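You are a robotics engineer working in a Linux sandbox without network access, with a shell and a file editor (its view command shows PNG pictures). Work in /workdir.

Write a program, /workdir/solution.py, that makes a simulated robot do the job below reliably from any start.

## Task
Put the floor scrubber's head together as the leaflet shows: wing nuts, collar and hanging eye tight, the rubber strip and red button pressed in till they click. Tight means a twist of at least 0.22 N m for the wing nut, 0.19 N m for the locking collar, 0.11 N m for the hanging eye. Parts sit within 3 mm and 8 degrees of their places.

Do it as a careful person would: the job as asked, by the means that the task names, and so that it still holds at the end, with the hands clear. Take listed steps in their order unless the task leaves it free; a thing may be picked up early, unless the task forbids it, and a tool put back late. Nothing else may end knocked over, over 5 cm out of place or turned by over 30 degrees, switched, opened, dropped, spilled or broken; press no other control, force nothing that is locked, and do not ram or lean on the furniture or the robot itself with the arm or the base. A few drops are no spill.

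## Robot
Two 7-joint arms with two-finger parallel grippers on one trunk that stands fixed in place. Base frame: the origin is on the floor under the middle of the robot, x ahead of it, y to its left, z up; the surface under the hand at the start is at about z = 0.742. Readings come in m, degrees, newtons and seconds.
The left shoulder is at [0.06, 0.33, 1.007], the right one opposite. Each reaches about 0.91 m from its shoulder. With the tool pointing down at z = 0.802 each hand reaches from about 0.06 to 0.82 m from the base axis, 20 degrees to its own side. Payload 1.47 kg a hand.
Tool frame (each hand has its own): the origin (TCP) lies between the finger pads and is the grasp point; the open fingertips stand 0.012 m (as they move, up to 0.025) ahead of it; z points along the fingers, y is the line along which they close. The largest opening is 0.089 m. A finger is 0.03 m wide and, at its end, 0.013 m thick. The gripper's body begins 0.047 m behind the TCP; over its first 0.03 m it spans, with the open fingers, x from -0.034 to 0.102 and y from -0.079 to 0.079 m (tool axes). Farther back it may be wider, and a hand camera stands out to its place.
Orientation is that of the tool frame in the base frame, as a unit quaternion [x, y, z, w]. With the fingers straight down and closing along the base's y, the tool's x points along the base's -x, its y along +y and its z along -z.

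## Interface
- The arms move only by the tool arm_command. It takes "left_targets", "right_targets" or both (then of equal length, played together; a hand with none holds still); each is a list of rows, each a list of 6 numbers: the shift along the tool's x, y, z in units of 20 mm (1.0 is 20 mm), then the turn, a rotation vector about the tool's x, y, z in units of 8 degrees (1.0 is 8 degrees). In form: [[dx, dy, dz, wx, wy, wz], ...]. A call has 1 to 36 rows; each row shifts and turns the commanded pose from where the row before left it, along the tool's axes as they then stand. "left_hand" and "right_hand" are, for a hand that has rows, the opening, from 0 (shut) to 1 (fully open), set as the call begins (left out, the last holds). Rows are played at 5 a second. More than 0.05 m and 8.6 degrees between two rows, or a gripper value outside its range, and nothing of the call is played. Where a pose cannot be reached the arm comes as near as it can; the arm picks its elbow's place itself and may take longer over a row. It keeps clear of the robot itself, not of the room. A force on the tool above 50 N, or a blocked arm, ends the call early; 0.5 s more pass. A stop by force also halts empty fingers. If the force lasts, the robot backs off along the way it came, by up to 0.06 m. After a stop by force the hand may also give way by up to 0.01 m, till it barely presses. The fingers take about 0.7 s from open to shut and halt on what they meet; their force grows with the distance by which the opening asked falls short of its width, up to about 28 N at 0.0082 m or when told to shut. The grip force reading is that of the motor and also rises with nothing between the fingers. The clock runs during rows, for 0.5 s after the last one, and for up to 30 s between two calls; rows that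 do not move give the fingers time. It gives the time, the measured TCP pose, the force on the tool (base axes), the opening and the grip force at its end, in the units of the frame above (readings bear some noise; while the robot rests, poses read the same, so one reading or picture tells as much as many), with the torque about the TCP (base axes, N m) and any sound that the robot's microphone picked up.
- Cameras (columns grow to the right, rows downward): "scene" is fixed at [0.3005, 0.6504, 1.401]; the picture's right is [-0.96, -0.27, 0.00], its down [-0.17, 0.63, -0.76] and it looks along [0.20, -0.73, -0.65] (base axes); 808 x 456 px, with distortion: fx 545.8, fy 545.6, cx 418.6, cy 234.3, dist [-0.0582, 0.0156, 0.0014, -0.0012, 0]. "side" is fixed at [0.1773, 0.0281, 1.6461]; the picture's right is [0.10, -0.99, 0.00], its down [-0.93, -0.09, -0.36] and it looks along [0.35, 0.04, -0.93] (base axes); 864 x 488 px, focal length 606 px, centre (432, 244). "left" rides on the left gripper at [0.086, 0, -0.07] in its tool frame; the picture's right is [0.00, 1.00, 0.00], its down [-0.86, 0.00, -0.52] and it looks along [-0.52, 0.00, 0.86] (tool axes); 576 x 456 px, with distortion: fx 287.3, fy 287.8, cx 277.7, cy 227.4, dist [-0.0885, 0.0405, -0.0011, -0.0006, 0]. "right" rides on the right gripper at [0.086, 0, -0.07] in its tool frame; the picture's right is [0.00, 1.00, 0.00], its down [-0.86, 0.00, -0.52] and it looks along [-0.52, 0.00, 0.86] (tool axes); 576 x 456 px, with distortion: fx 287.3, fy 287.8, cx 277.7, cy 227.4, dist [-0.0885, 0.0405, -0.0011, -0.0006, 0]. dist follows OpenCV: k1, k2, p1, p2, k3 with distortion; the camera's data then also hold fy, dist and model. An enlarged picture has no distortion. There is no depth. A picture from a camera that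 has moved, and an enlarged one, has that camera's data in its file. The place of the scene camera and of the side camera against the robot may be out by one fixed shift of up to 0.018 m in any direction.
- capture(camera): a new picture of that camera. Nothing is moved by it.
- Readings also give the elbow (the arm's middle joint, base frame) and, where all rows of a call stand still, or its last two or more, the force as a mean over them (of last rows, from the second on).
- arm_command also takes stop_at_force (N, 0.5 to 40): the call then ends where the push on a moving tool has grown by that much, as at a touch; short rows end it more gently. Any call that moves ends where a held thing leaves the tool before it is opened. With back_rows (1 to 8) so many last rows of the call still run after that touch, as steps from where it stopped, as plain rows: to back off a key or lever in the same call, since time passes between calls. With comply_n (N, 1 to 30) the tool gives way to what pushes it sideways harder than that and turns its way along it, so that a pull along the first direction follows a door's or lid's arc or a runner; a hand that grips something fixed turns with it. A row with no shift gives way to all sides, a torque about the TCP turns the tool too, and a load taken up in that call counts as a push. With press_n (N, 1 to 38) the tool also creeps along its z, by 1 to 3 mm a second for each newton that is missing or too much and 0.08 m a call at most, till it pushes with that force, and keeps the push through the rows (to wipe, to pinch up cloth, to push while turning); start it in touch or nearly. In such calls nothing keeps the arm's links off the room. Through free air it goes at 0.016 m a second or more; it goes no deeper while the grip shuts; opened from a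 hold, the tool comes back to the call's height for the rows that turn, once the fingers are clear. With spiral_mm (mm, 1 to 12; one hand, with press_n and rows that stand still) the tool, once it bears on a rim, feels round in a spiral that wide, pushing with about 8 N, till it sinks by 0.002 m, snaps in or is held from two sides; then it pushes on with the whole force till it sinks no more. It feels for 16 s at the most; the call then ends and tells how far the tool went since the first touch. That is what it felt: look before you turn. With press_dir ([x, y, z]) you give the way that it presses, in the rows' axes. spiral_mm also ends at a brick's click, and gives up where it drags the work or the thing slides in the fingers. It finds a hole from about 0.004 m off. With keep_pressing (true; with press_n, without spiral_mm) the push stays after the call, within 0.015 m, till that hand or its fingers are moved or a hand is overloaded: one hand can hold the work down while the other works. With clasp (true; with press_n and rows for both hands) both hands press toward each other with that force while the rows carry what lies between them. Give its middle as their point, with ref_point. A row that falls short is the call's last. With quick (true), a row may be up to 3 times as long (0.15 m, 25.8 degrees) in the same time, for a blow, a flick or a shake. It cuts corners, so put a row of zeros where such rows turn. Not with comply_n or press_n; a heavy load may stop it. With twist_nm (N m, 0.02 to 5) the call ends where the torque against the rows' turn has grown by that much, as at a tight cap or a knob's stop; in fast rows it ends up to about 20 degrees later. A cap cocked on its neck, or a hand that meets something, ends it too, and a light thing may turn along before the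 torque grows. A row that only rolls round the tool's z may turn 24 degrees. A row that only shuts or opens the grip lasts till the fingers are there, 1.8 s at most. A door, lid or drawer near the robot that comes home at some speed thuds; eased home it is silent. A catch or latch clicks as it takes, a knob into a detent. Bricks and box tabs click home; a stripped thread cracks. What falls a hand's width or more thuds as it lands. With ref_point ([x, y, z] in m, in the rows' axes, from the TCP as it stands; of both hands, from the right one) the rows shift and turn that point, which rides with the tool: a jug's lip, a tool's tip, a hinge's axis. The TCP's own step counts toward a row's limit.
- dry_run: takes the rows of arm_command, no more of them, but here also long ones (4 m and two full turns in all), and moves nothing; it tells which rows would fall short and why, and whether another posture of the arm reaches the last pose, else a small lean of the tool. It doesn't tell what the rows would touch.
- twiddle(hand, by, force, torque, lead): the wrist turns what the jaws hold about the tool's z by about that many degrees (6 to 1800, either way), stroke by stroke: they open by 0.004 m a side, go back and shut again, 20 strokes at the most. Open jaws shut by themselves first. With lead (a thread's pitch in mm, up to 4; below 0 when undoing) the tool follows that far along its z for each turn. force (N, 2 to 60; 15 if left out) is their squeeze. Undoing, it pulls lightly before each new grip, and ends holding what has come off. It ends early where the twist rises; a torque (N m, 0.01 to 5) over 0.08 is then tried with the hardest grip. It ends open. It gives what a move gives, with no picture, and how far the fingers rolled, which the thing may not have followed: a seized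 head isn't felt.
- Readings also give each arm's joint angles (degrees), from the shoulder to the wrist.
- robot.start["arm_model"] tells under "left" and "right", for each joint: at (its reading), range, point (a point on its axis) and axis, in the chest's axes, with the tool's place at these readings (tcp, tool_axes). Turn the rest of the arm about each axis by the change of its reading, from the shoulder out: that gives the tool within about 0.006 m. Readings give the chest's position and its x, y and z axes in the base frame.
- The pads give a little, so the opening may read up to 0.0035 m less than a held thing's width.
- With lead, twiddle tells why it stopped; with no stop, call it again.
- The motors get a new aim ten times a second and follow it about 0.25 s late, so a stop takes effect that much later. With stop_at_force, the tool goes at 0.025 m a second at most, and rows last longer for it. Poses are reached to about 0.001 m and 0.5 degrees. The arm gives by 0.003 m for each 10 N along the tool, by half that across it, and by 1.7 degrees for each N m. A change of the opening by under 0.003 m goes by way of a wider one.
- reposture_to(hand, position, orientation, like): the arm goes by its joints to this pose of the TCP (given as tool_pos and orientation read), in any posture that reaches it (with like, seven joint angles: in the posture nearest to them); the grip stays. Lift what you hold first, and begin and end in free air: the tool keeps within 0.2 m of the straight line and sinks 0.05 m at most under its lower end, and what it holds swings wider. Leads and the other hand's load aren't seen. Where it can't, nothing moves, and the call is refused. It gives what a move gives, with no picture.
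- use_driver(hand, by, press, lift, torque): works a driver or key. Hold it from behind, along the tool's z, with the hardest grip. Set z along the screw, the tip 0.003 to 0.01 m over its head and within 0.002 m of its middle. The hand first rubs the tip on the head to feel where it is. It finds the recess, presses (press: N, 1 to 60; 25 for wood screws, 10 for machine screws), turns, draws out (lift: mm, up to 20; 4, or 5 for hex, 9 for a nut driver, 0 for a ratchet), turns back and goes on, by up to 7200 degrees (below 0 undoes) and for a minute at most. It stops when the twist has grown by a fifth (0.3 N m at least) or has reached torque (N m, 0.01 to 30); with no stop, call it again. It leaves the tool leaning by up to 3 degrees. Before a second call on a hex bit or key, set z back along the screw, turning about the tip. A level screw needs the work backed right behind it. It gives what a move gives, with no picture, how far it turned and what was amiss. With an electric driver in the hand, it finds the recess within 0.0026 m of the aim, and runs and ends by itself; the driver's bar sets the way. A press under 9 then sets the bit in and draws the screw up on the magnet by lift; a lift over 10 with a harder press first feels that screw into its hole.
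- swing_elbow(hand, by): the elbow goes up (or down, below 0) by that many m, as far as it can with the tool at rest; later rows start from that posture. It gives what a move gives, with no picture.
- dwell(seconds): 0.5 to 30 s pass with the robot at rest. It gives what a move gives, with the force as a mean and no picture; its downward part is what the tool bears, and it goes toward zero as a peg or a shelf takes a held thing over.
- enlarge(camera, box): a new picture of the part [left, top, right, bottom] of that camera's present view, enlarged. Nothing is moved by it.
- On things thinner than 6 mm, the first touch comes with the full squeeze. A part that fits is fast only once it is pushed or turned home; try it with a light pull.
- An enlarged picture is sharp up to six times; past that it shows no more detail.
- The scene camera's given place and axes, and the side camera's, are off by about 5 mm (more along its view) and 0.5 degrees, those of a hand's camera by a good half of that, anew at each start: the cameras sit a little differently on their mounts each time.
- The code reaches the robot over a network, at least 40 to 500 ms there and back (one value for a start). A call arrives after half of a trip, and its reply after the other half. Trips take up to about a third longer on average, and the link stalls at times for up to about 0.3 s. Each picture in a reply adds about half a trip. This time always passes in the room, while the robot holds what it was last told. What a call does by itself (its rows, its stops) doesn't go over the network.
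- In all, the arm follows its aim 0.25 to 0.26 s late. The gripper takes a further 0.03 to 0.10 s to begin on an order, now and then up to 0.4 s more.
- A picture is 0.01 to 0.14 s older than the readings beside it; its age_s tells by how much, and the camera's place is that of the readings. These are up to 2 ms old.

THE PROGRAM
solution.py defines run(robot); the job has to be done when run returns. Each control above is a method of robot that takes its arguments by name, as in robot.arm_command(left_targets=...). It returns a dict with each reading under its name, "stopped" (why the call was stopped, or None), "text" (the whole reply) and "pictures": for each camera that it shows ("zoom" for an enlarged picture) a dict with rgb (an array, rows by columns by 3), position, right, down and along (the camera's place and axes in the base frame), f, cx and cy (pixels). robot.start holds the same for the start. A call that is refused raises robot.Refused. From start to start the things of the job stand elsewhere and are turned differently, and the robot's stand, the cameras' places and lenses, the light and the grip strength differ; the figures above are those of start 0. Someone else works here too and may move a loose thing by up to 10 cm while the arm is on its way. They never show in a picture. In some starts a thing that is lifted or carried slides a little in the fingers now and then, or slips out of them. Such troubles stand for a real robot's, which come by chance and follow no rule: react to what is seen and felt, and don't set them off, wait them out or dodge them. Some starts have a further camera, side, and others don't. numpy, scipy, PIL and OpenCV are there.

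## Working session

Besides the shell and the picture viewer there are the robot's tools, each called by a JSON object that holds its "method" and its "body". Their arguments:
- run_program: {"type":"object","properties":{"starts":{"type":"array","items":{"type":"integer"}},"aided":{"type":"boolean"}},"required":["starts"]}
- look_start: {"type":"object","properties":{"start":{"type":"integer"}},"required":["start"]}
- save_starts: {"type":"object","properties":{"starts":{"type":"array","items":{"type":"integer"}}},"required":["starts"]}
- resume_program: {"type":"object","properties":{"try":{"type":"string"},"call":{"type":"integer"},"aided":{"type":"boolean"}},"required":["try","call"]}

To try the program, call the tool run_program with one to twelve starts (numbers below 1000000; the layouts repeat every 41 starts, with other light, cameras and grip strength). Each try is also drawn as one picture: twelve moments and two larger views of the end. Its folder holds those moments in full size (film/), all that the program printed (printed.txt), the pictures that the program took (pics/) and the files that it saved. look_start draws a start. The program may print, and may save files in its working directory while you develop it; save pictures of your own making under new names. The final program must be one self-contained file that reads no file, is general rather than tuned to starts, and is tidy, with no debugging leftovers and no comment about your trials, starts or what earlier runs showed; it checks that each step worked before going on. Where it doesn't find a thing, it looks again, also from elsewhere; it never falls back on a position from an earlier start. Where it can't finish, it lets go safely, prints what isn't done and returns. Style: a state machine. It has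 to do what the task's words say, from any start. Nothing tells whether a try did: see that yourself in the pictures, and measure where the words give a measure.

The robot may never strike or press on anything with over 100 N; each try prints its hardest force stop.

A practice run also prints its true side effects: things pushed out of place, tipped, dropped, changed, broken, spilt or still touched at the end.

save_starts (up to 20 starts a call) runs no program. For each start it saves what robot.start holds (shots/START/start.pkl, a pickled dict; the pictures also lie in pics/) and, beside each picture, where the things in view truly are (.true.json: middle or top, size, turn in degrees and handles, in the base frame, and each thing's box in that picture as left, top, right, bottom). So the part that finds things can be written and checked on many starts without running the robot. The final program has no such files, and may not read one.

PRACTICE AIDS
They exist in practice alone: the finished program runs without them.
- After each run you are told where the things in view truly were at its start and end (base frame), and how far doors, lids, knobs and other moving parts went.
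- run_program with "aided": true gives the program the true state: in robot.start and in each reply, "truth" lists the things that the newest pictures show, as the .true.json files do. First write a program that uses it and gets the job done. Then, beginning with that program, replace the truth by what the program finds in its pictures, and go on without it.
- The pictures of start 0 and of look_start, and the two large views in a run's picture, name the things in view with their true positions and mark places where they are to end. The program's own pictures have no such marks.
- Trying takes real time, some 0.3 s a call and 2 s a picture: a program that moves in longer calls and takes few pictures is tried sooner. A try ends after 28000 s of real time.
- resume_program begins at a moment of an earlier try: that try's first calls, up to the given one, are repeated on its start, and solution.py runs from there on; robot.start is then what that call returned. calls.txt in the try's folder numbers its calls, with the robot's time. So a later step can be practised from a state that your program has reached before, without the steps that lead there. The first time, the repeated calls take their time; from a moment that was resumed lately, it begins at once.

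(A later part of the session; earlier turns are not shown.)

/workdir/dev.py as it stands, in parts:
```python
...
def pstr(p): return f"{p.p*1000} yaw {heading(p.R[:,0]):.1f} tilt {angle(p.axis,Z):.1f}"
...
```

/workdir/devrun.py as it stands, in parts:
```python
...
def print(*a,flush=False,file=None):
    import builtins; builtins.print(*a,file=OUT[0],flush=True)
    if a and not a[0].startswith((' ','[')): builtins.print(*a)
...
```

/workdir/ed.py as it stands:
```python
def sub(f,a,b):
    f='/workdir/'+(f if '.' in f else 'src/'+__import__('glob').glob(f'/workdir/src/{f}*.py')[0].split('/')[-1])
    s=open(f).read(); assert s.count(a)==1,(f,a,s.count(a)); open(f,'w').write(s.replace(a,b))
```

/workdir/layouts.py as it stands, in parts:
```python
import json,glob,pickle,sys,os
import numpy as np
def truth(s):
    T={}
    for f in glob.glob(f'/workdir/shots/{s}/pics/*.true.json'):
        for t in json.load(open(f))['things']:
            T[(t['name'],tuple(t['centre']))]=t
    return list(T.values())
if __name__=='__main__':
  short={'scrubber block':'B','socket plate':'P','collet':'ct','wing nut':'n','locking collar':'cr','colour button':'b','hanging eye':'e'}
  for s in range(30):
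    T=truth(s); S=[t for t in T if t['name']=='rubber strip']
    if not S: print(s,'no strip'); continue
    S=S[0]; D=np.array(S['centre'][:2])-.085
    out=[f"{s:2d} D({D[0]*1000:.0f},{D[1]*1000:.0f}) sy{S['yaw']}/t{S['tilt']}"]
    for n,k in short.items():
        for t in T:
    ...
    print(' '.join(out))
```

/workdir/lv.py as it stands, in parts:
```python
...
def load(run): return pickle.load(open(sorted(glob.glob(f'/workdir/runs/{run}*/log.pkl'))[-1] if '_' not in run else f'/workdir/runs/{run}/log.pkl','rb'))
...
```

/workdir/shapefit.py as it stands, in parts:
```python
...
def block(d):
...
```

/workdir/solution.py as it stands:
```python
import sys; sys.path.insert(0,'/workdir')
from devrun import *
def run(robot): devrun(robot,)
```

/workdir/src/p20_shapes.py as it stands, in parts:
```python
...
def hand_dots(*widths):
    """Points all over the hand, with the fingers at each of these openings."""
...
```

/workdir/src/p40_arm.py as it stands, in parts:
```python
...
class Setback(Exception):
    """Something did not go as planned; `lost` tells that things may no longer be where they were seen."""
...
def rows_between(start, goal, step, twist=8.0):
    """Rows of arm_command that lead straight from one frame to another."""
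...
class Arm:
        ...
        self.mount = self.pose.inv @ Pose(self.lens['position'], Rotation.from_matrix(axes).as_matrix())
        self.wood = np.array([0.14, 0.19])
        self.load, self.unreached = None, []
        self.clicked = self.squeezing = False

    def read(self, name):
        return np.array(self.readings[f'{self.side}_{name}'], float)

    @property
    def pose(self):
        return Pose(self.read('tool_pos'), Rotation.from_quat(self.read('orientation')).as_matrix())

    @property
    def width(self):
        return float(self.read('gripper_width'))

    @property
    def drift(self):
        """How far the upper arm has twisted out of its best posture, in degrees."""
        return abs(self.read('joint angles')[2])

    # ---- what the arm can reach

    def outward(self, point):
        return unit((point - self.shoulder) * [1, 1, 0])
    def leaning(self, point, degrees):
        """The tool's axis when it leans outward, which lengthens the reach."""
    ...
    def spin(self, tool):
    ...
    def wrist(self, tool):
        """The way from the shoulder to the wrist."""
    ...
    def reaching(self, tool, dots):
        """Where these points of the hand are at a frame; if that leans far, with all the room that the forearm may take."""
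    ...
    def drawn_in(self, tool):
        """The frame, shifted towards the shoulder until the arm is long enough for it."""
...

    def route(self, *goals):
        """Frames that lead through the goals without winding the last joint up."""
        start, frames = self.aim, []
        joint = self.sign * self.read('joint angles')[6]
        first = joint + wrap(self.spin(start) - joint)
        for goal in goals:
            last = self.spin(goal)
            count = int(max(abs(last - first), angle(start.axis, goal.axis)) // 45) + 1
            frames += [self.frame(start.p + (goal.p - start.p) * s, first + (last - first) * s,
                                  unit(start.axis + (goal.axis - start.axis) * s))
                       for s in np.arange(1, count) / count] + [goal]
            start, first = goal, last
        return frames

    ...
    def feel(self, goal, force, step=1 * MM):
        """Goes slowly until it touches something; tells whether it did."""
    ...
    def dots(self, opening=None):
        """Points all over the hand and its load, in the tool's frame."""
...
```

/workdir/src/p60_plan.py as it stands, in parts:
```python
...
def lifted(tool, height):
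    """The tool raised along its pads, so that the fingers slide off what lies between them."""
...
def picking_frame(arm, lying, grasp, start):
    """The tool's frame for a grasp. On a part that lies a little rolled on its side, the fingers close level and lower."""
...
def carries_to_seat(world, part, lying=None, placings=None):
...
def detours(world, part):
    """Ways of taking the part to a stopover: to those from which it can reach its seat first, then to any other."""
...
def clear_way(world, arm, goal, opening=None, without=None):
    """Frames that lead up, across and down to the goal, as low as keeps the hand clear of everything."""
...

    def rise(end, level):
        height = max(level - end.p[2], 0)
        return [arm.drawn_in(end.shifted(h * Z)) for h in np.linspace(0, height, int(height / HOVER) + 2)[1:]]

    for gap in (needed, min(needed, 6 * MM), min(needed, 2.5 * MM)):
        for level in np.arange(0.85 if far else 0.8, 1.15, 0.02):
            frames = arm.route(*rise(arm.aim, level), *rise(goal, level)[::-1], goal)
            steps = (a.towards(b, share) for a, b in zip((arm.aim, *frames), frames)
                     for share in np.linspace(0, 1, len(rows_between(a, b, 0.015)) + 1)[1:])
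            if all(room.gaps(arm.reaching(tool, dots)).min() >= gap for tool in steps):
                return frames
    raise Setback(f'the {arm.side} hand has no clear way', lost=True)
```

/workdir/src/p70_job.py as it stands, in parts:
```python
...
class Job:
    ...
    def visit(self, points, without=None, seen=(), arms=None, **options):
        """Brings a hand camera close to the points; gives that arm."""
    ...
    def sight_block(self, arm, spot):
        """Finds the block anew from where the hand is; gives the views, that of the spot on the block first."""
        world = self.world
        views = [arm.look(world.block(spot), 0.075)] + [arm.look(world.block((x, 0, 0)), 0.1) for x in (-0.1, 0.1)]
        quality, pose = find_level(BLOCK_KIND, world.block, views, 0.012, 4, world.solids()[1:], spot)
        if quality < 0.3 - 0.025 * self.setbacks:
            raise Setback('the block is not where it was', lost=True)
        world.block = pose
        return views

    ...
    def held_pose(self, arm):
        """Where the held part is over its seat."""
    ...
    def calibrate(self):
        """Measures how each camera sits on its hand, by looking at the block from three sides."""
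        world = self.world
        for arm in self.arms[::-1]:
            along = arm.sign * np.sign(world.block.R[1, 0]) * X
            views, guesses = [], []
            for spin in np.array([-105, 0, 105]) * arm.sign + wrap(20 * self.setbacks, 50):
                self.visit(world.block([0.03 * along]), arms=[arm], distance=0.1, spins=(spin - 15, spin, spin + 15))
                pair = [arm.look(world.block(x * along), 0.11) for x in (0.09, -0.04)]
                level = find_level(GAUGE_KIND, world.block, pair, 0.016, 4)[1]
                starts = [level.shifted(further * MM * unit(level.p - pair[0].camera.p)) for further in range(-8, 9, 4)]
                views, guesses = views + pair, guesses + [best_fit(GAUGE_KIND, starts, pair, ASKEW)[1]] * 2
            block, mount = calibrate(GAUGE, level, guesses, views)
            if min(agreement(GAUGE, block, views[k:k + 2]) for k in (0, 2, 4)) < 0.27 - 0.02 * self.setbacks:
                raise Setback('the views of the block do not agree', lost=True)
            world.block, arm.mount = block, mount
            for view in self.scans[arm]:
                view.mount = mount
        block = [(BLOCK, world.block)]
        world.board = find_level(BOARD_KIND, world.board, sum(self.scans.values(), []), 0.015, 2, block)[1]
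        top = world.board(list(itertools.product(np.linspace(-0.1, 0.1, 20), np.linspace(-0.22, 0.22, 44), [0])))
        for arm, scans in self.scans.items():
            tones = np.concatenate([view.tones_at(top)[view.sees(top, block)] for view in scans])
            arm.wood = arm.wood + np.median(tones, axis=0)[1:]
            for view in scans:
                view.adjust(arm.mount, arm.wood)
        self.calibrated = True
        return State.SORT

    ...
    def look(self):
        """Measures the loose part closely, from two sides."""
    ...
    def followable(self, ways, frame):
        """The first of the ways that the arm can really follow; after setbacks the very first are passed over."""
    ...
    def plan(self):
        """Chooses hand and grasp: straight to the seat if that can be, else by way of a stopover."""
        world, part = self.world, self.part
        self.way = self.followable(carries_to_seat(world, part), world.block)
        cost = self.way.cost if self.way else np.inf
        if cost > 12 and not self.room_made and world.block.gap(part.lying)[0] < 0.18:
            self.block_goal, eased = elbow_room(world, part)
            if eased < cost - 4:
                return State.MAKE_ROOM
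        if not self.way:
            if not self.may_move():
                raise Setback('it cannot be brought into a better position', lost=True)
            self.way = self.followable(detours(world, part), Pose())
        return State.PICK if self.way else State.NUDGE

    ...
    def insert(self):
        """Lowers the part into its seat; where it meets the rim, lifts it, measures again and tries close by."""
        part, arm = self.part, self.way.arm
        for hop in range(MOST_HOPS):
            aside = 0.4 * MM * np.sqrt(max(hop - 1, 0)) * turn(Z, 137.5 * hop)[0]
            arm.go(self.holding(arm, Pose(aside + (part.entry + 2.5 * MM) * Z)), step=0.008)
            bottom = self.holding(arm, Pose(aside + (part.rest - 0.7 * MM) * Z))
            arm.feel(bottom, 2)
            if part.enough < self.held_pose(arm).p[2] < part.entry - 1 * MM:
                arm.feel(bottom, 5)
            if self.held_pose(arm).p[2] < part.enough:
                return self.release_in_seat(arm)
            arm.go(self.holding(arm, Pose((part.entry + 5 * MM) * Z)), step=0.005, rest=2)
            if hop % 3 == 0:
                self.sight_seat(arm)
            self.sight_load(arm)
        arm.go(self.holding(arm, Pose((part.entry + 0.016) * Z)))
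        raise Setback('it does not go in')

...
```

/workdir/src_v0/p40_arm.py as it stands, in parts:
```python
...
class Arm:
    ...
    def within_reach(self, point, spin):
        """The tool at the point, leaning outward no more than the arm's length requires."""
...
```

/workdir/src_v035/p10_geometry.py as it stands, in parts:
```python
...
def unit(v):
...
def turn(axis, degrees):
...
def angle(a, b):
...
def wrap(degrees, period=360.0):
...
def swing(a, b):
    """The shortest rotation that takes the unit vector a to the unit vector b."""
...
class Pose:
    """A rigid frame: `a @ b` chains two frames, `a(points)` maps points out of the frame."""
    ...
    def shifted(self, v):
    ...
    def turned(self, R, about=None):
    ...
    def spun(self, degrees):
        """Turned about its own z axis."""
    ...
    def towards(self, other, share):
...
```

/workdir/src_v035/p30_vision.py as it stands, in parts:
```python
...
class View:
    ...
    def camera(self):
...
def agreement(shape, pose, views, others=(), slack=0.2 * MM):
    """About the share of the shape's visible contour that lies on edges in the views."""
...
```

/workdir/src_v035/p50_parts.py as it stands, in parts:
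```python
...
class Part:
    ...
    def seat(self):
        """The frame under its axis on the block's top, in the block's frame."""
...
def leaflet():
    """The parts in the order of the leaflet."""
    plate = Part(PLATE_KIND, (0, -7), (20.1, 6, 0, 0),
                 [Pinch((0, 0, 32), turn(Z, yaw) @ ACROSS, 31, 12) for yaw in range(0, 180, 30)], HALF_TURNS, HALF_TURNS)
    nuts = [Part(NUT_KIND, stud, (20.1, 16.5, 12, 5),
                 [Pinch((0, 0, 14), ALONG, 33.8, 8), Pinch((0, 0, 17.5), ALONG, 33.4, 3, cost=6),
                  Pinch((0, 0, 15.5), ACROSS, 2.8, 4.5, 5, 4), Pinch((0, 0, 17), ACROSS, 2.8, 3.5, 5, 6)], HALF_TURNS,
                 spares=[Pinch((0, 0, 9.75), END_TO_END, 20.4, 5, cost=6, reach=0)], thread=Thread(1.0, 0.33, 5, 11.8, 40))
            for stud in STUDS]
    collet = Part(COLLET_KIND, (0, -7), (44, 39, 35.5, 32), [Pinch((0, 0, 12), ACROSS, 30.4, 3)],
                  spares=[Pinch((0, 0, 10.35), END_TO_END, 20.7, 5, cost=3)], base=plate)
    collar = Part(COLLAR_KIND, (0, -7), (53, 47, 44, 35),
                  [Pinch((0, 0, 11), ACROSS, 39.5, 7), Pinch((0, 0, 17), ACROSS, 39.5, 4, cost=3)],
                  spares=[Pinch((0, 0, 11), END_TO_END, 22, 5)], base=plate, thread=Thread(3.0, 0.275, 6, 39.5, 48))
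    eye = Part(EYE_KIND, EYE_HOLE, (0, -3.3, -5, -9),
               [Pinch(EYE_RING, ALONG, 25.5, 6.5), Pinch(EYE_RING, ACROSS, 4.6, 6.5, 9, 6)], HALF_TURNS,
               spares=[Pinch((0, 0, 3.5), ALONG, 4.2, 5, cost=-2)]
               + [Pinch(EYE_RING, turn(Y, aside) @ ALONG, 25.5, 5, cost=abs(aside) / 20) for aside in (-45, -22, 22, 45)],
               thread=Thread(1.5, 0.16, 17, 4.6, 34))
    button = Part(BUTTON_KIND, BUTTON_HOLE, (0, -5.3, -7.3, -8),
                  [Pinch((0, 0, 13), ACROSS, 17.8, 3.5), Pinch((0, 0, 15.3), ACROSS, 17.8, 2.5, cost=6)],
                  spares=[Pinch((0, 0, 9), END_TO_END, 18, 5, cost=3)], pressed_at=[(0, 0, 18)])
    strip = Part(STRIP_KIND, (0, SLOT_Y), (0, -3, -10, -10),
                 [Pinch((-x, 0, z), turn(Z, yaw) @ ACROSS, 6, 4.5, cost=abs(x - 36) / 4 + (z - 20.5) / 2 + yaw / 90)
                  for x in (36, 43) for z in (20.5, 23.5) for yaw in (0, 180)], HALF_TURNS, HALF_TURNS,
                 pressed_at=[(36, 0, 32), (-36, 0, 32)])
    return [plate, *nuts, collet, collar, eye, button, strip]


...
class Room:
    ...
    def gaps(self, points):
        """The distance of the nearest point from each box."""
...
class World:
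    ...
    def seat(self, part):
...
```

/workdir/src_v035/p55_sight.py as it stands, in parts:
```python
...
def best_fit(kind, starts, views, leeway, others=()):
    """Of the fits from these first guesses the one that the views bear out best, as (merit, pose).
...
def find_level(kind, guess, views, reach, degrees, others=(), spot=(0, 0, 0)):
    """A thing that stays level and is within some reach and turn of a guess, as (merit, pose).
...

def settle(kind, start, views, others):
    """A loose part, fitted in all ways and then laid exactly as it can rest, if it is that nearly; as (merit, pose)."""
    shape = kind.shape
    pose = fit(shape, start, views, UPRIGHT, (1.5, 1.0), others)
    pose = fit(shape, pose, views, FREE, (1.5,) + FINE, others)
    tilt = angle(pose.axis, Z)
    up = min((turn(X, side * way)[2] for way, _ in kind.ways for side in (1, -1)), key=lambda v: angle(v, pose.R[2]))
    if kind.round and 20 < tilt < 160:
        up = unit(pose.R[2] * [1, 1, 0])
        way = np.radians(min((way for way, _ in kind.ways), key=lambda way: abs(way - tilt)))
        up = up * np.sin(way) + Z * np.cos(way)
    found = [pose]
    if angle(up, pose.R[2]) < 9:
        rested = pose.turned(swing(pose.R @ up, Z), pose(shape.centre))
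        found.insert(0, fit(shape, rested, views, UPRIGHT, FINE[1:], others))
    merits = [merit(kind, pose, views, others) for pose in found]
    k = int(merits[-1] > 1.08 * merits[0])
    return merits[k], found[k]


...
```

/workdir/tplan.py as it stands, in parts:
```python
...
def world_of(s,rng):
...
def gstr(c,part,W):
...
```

```bash
cd /workdir && cat > /tmp/t31.py <<'E'
import sys; sys.path.insert(0,'/workdir')
from tplan import *
import dev
rng=np.random.default_rng(0)
def setarm(a,T):
    a.readings[a.side+'_tool_pos']=T.p; a.readings[a.side+'_orientation']=Rotation.from_matrix(T.R).as_quat(); a.aim=T
    j=list(a.readings[a.side+'_joint angles']); j[6]=a.sign*a.spin(T); a.readings[a.side+'_joint angles']=j
if __name__=='__main__':
  for s in map(int,sys.argv[1].split(',')):
    W=world_of(s,rng)
    for p in W.parts[:7]: p.lying=None; p.seated=p.seat.spun(0 if p.shape is PLATE else 53)@Pose(p.home*Z)
    p=W.parts[7]; lying=p.lying
    for a in W.arms: setarm(a,a.parking)
    for c in list(itertools.islice(carries_to_seat(W,p),3)):
        a=c.arm; T=picking_frame(a,lying,c.grasp,c.start); a.load=Load(STRIP,c.grasp.tool.inv,.006); a.readings[a.side+'_gripper_width']=.006; p.lying=None
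        setarm(a,lifted(T,HOVER)); goal=W.block@c.goal.pose@Pose(.016*Z)@c.grasp.tool; t0=time.time()
        room=W.room(a); dots=a.dots()
        try: F=clear_way(W,a,goal); r='level %.2f'%max(f.p[2] for f in F)
        except Setback as e:
            r='FAIL'
            F=a.route(*[a.drawn_in(a.aim.shifted(h*Z)) for h in np.arange(.035,.2,.035)],*[a.drawn_in(goal.shifted(h*Z)) for h in np.arange(.035,.2,.035)[::-1]],goal)
            for f in F: g=room.gaps(a.reaching(f,dots)); print('    ',f.p*1000,'%.0f'%a.spin(f),'%.1f'%(g.min()*1000),g.argmin())
        print(s,gstr(c,p,W),'spins %.0f %.0f'%(a.spin(T),a.spin(goal)),'gaps',[round(float(room.gaps(e(dots)).min())*1000,1) for e in(a.aim,goal)],r,'%.0fs'%(time.time()-t0),flush=True)
        a.load=None; setarm(a,a.parking); p.lying=lying
E
export OMP_NUM_THREADS=1 OPENBLAS_NUM_THREADS=1; timeout 500 python /tmp/t31.py 20,21,13
```

```text
     [755.05 226.74 859.67] 98 32.1 20
     [750.11 227.47 894.67] 98 38.1 31
     [740.22 228.94 929.67] 98 42.0 31
     [730.33 230.41 964.67] 98 68.5 31
     [715.49 232.62 999.67] 98 101.1 31
     [ 703.16  199.9  1007.92] 57 112.0 31
     [ 690.82  167.19 1016.17] 15 120.4 31
     [ 678.49  134.47 1024.42] -27 125.7 31
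     [ 666.16  101.76 1032.67] -68 134.0 31
     [684.87  94.71 997.67] -68 99.0 31
     [694.23  91.18 962.67] -68 64.0 31
     [703.59  87.66 927.67] -68 29.0 31
     [712.95  84.13 892.67] -68 0.4 31
     [717.63  82.37 857.67] -68 4.8 31
20 l11 spins 98 -68 gaps [18.0, 4.8] FAIL 16s
     [755.05 226.74 857.67] 98 32.1 20
     [750.11 227.47 892.67] 98 38.1 31
     [740.22 228.94 927.67] 98 42.0 31
     [730.33 230.41 962.67] 98 68.5 31
     [720.44 231.88 997.67] 98 101.4 31
     [ 708.03  198.91 1005.92] 57 111.2 31
     [ 695.63  165.94 1014.17] 15 120.1 31
     [ 683.23  132.97 1022.42] -27 125.7 31
     [ 670.83  100.   1030.67] -68 134.0 31
     [684.87  94.71 995.67] -68 99.0 31
     [694.23  91.18 960.67] -68 64.0 31
     [703.59  87.66 925.67] -68 29.0 31
     [712.95  84.13 890.67] -68 0.4 31
     [717.63  82.37 855.67] -68 4.8 31
20 l11 spins 98 -68 gaps [18.0, 4.8] FAIL 15s
     [755.05 228.72 859.67] 98 32.1 20
     [750.1  229.44 894.67] 98 38.1 31
     [740.21 230.89 929.67] 98 42.0 31
     [730.31 232.33 964.67] 98 68.5 31
     [715.47 234.5  999.67] 98 101.1 31
     [ 703.16  200.85 1007.92] 57 112.1 31
     [ 690.86  167.2  1016.17] 15 120.4 31
     [ 678.55  133.55 1024.42] -27 125.7 31
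     [ 666.24   99.89 1032.67] -68 134.0 31
     [680.26  94.57 997.67] -68 99.0 31
     [694.29  89.25 962.67] -68 64.0 31
     [703.64  85.7  927.67] -68 29.0 31
     [712.99  82.15 892.67] -68 0.4 31
     [717.66  80.37 857.67] -68 5.2 31
20 l12/u5 spins 98 -68 gaps [18.0, 5.2] FAIL 16s
21 l9/u-5 spins 98 -70 gaps [18.0, 5.2] level 0.99 1s
21 l9/u-5 spins 98 -70 gaps [18.0, 5.2] level 0.99 1s
21 l10/u-5 spins 98 -70 gaps [18.0, 5.2] level 0.99 1s
13 l15/l16/u-12 spins -75 -64 gaps [18.0, 5.2] level 0.87 0s
13 l15/l16/u-5 spins -75 -64 gaps [18.0, 5.2] level 0.87 0s
13 l15/l16/u-9 spins -76 -64 gaps [18.0, 5.2] level 0.87 0s
```

```bash
cd /workdir && python - <<'E'
from ed import sub
sub('p40','''    def route(self, *goals):''','''    def leant_out(self, tool):
        """The frame, leaning outward until the arm is long enough for it, as far as that helps."""
        for _ in range(12):
            if np.linalg.norm(self.wrist(tool)) > ARM_LENGTH:
                tool = tool.turned(swing(-Z, self.leaning(tool.p, 1.5)))
        return self.drawn_in(tool)

    def route(self, *goals):''')
sub('p60','''    def rise(end, level):
        height = max(level - end.p[2], 0)
        return [arm.drawn_in(end.shifted(h * Z)) for h in np.linspace(0, height, int(height / HOVER) + 2)[1:]]

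    for gap in (needed, min(needed, 6 * MM), min(needed, 2.5 * MM)):
        for level in np.arange(0.85 if far else 0.8, 1.15, 0.02):
            frames = arm.route(*rise(arm.aim, level), *rise(goal, level)[::-1], goal)
            steps = (a.towards(b, share) for a, b in zip((arm.aim, *frames), frames)
                     for share in np.linspace(0, 1, len(rows_between(a, b, 0.015)) + 1)[1:])
            if all(room.gaps(arm.reaching(tool, dots)).min() >= gap for tool in steps):
                return frames
''','''    def rise(end, level, within_reach):
        height = max(level - end.p[2], 0)
        return [within_reach(end.shifted(h * Z)) for h in np.linspace(0, height, int(height / HOVER) + 2)[1:]]

    gaps = sorted({needed, min(needed, 6 * MM), min(needed, 2.5 * MM)}, reverse=True)
    levels = np.arange(0.85 if far else 0.8, 1.15, 0.02)
    for gap, means, level in itertools.product(gaps, (arm.drawn_in, arm.leant_out), levels):
        frames = arm.route(*rise(arm.aim, level, means), *rise(goal, level, means)[::-1], goal)
        steps = (a.towards(b, share) for a, b in zip((arm.aim, *frames), frames)
                 for share in np.linspace(0, 1, len(rows_between(a, b, 0.015)) + 1)[1:])
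        if all(room.gaps(arm.reaching(tool, dots)).min() >= gap for tool in steps):
            return frames
''')
# shallower release after hops
sub('p70','''            arm.feel(bottom, 2)
            if part.enough < self.held_pose(arm).p[2] < part.entry - 1 * MM:
                arm.feel(bottom, 5)
            if self.held_pose(arm).p[2] < part.enough:
''','''            enough = min(part.enough + hop * 0.5 * MM, part.enough + 2 * MM, part.entry - 3 * MM)
            arm.feel(bottom, 2)
            if enough < self.held_pose(arm).p[2] < part.entry - 1 * MM:
                arm.feel(bottom, 5)
            if self.held_pose(arm).p[2] < enough:
''')
# block unmoved
sub('p70','''        if quality < 0.3 - 0.025 * self.setbacks:
            raise Setback('the block is not where it was', lost=True)''','''        unmoved = np.all(np.less(pose.gap(world.block), (2.5 * MM, 1)))
        if quality < (0.2 if unmoved else 0.3) - 0.02 * self.setbacks:
            raise Setback('the block is not where it was', lost=True)''')
# calibration second round
sub('p55','''def settle(kind, start, views, others):''','''def find_mount(block, pairs):
    """The block and the camera's frame on the hand, from pairs of views from different sides, as (merit, block, frame).

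    The block is fitted to each pair by itself first, and once more from the joint result if that leaves a pair out.
    """
    views, starts = sum(pairs, []), []
    for pair in pairs:
        block = find_level(GAUGE_KIND, block, pair, 0.016, 4)[1]
        starts.append([block.shifted(further * MM * unit(block.p - pair[0].camera.p)) for further in range(-8, 9, 4)])
    for _ in range(2):
        guesses = [best_fit(GAUGE_KIND, some, pair, ASKEW)[1] for some, pair in zip(starts, pairs)]
        block, mount = calibrate(GAUGE, block, [guess for guess in guesses for _ in range(2)], views)
        quality = min(agreement(GAUGE, block, pair) for pair in pairs)
        if quality > 0.35:
            break
        starts = [[block @ Pose(3 * MM * step) for step in (0 * X, X, -X, Y, -Y)]] * len(pairs)
    return quality, block, mount


def settle(kind, start, views, others):''')
sub('p55','''    views, starts = sum(pairs, []), []
    for pair in pairs:
        block = find_level(GAUGE_KIND, block, pair, 0.016, 4)[1]
        starts.append([block.shifted(further * MM * unit(block.p - pair[0].camera.p)) for further in range(-8, 9, 4)])
''','''    views, rough = sum(pairs, []), [find_level(GAUGE_KIND, block, pair, 0.016, 4)[1] for pair in pairs]
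    block, starts = rough[-1], [[pose.shifted(further * MM * unit(pose.p - pair[0].camera.p)) for further in range(-8, 9, 4)]
                                for pose, pair in zip(rough, pairs)]
''')
sub('p70','''            views, guesses = [], []
            for spin in np.array([-105, 0, 105]) * arm.sign + wrap(20 * self.setbacks, 50):
                self.visit(world.block([0.03 * along]), arms=[arm], distance=0.1, spins=(spin - 15, spin, spin + 15))
                pair = [arm.look(world.block(x * along), 0.11) for x in (0.09, -0.04)]
                level = find_level(GAUGE_KIND, world.block, pair, 0.016, 4)[1]
                starts = [level.shifted(further * MM * unit(level.p - pair[0].camera.p)) for further in range(-8, 9, 4)]
                views, guesses = views + pair, guesses + [best_fit(GAUGE_KIND, starts, pair, ASKEW)[1]] * 2
            block, mount = calibrate(GAUGE, level, guesses, views)
            if min(agreement(GAUGE, block, views[k:k + 2]) for k in (0, 2, 4)) < 0.27 - 0.02 * self.setbacks:
''','''            pairs = []
            for spin in np.array([-105, 0, 105]) * arm.sign + wrap(20 * self.setbacks, 50):
                self.visit(world.block([0.03 * along]), arms=[arm], distance=0.1, spins=(spin - 15, spin, spin + 15))
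                pairs.append([arm.look(world.block(x * along), 0.11) for x in (0.09, -0.04)])
            quality, block, mount = find_mount(world.block, pairs)
            if quality < 0.27 - 0.02 * self.setbacks:
''')
# sunken parts
sub('p70','''        self.way = self.followable(carries_to_seat(world, part), world.block)
        cost = self.way.cost if self.way else np.inf
''','''        direct = self.stopovers >= 3 or not part.sunken
        self.way = self.followable(carries_to_seat(world, part), world.block) if direct else None
        cost = self.way.cost if self.way else np.inf
''')
sub('p70','''        if cost > 12 and not self.room_made and''','''        if direct and cost > 12 and not self.room_made and''')
sub('p50','''    @property
    def seat(self):
        """The frame under''','''    @property
    def sunken(self):
        """Whether it lies so low between the boards that leaning fingers cannot get hold of it."""
        foot, middle = self.lying(self.shape.corners)[:, 2].min(), self.lying(self.shape.centre)[2]
        return foot < BOARD_LEVEL - 2 * MM and middle < BOARD_LEVEL + 3 * MM

    @property
    def seat(self):
        """The frame under''')
sub('p50','''                 spares=[Pinch((0, 0, 9.75), END_TO_END, 20.4, 5, cost=6, reach=0)], thread=Thread(1.0, 0.33, 5, 11.8, 40))
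''','''                 spares=[Pinch((0, 0, 9.75), END_TO_END, 20.4, 5, cost=6, reach=0),
                         Pinch((-4.7, 0, 9.3), turn(Y, 38.2) @ ALONG, 29.6, 5, cost=8)],
                 thread=Thread(1.0, 0.33, 5, 11.8, 40))
''')
E
grep -n "def grasps_from_above" -A22 src_v031/p50*.py; cat > /tmp/t32.py <<'E'
import sys; sys.path.insert(0,'/workdir')
from tplan import *
from lv import load
rng=np.random.default_rng(0)
for run,s,idx,ids in (('035_start70',29,2,(41,42)),('031_start29',29,2,(29,32)),('031_start17',17,5,(69,71)),('031_start27',27,5,(62,))):
  W=world_of(s,rng); L=load(run)
  for p in W.parts[:idx]: p.lying=None; p.seated=p.seat.spun(0 if p.shape is PLATE else 53)@Pose(p.home*Z)
  n=W.parts[idx]
  for i in ids:
    W.block=[Pose(p,R) for k,p,R in L[i]['others'] if k=='BLOCK'][0]
    n.lying=Pose(*L[i]['pose']); t0=time.time()
    print(run,i,'sunken',n.sunken,n.lying(n.shape.centre)[2],n.lying(n.shape.corners)[:,2].min())
    for d in itertools.islice(detours(W,n),2):
        T=picking_frame(d.arm,n.lying,d.grasp,d.start)
        print('   detour',gstr(d,n,W),'w%.1f'%(d.grasp.width*1000),d.grasp.point*1000,'closing',T.R[:,1],'lean %.0f'%angle(T.axis,-Z),'low %.1f'%(T(hand_dots(.03))[:,2].min()*1000),pstr(d.goal.pose),'%.1f'%(time.time()-t0),flush=True)
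E
export OMP_NUM_THREADS=1 OPENBLAS_NUM_THREADS=1; (timeout 500 python /tmp/t31.py 20 >/tmp/a.txt 2>&1 & timeout 500 python /tmp/t32.py; wait; cat /tmp/a.txt)
```

```text
035_start70 41 sunken True 0.7454136226353011 0.7397028932355476
   detour r17/l-87/u-5 w29.6 [ 4.7 -0.   9.3] closing [ 1.   -0.06  0.  ] lean 16 low 740.8 [559.67  65.   750.94] yaw -90.0 tilt 97.4 71.8
   detour r17/l-100/u5 w29.6 [ 4.7 -0.   9.3] closing [ 1.   -0.06  0.  ] lean 0 low 743.5 [559.67  65.   750.94] yaw -90.0 tilt 97.4 71.8
035_start70 42 sunken True 0.7455326250876948 0.7396022823745434
   detour r16/l-99 w29.6 [ 4.7 -0.   9.3] closing [ 1.   -0.01  0.  ] lean 0 low 743.5 [559.67  65.   750.94] yaw -90.0 tilt 97.4 83.5
   detour r16/l99 w29.6 [ 4.7 -0.   9.3] closing [-1.    0.01 -0.  ] lean 0 low 743.5 [559.67  65.   750.94] yaw -90.0 tilt 97.4 83.5
031_start29 29 sunken True 0.7454759232697776 0.7398442316267902
   detour r16/l-87/u-5 w29.6 [ 4.7 -0.   9.3] closing [ 1.   -0.06  0.  ] lean 16 low 740.9 [559.67  65.   750.94] yaw -90.0 tilt 97.4 61.0
   detour r17/l-100/u5 w29.6 [ 4.7 -0.   9.3] closing [ 1.   -0.06  0.  ] lean 0 low 743.5 [559.67  65.   750.94] yaw -90.0 tilt 97.4 61.0
031_start29 32 sunken False 0.7500614401676635 0.7412966277284674
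   detour r17/l-105/u9 w29.6 [-4.7  0.   9.3] closing [ 0.83 -0.55 -0.  ] lean 0 low 748.1 [559.67  65.   750.94] yaw -90.0 tilt 97.4 26.8
   detour r18/l-105/u9 w29.6 [-4.7  0.   9.3] closing [ 0.83 -0.55 -0.  ] lean 0 low 745.6 [559.67  65.   750.94] yaw -90.0 tilt 97.4 26.8
031_start17 69 sunken True 0.7449529216828017 0.7398419039689598
   detour r10/l84/u12 w4.2 [0.  0.  3.5] closing [-0.01 -1.   -0.  ] lean 16 low 741.8 [567.86  45.   751.58] yaw -90.0 tilt 98.7 4.4
   detour l10/l-84/u-12 w4.2 [0.  0.  3.5] closing [0.01 1.   0.  ] lean 16 low 741.8 [567.86  45.   751.58] yaw -90.0 tilt 98.7 4.4
031_start17 71 sunken True 0.7450148488506035 0.7401853395690818
   detour r12/l83/u12 w4.2 [0.  0.  3.5] closing [-0.04 -1.   -0.  ] lean 16 low 744.0 [567.86  45.   751.58] yaw -90.0 tilt 98.7 4.3
   detour r12/l83/u12 w4.2 [0.  0.  3.5] closing [-0.04 -1.   -0.  ] lean 16 low 741.6 [567.86  45.   751.58] yaw -90.0 tilt 98.7 4.3
031_start27 62 sunken False 0.7486115612426238 0.7437650618631708
   detour r4/l-99/u-12 w4.2 [0.  0.  3.5] closing [-1.    0.06 -0.  ] lean 0 low 745.7 [517.86  55.   751.58] yaw -90.0 tilt 98.7 5.4
   detour r6/l99/u12 w4.2 [0.  0.  3.5] closing [ 1.   -0.06  0.  ] lean 0 low 745.7 [517.86  55.   751.58] yaw -90.0 tilt 98.7 5.4
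20 l11 spins 98 -68 gaps [18.0, 4.8] level 0.91 6s
20 l11 spins 98 -68 gaps [18.0, 4.8] level 0.91 6s
20 l12/u5 spins 98 -68 gaps [18.0, 5.2] level 0.91 5s
```

```bash
cd /workdir; ls; wc -l src/*.py; cat build.py; ls runs | tail -30
```

```text
__pycache__
build.py
cal0.py
dev.py
devrun.py
ed.py
exp.py
expn.py
layouts.py
lib.py
lv.py
mont.py
pics
prof.py
q.py
rect.py
replay.py
runs
shapefit.py
shots
show.py
sol_033.py
solution.py
src
src_v0
src_v031
src_v032
src_v035
start0
t.py
t2.py
tab.py
tcal.py
tdiag.py
tplan.py
tsort.py
tsurvey.py
v
    97 src/p10_geometry.py
   211 src/p20_shapes.py
   209 src/p30_vision.py
   141 src/p35_search.py
   317 src/p40_arm.py
   189 src/p50_parts.py
   193 src/p55_sight.py
   261 src/p60_plan.py
   544 src/p70_job.py
  2162 total
"""build.py [dev 'args']: writes solution.py (single file), or the dev wrapper"""
import sys,glob
if len(sys.argv)>1:
    open('/workdir/solution.py','w').write("import sys; sys.path.insert(0,'/workdir')\nfrom devrun import *\ndef run(robot): devrun(robot,%s)\n"%(sys.argv[2] if len(sys.argv)>2 else ''))
else:
    open('/workdir/solution.py','w').write(''.join(open(f).read() for f in sorted(glob.glob('/workdir/src/p*.py'))))
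031_start23
031_start27
031_start29
031_start9
032_start1
032_start17
032_start27
032_start29
032_start5
032_start58
032_start68
032_start70
033_start10
033_start13
033_start14
033_start15
033_start18
033_start2
033_start3
033_start6
035_start20
035_start22
035_start24
035_start25
035_start28
035_start45
035_start48
035_start67
035_start68
035_start70
```

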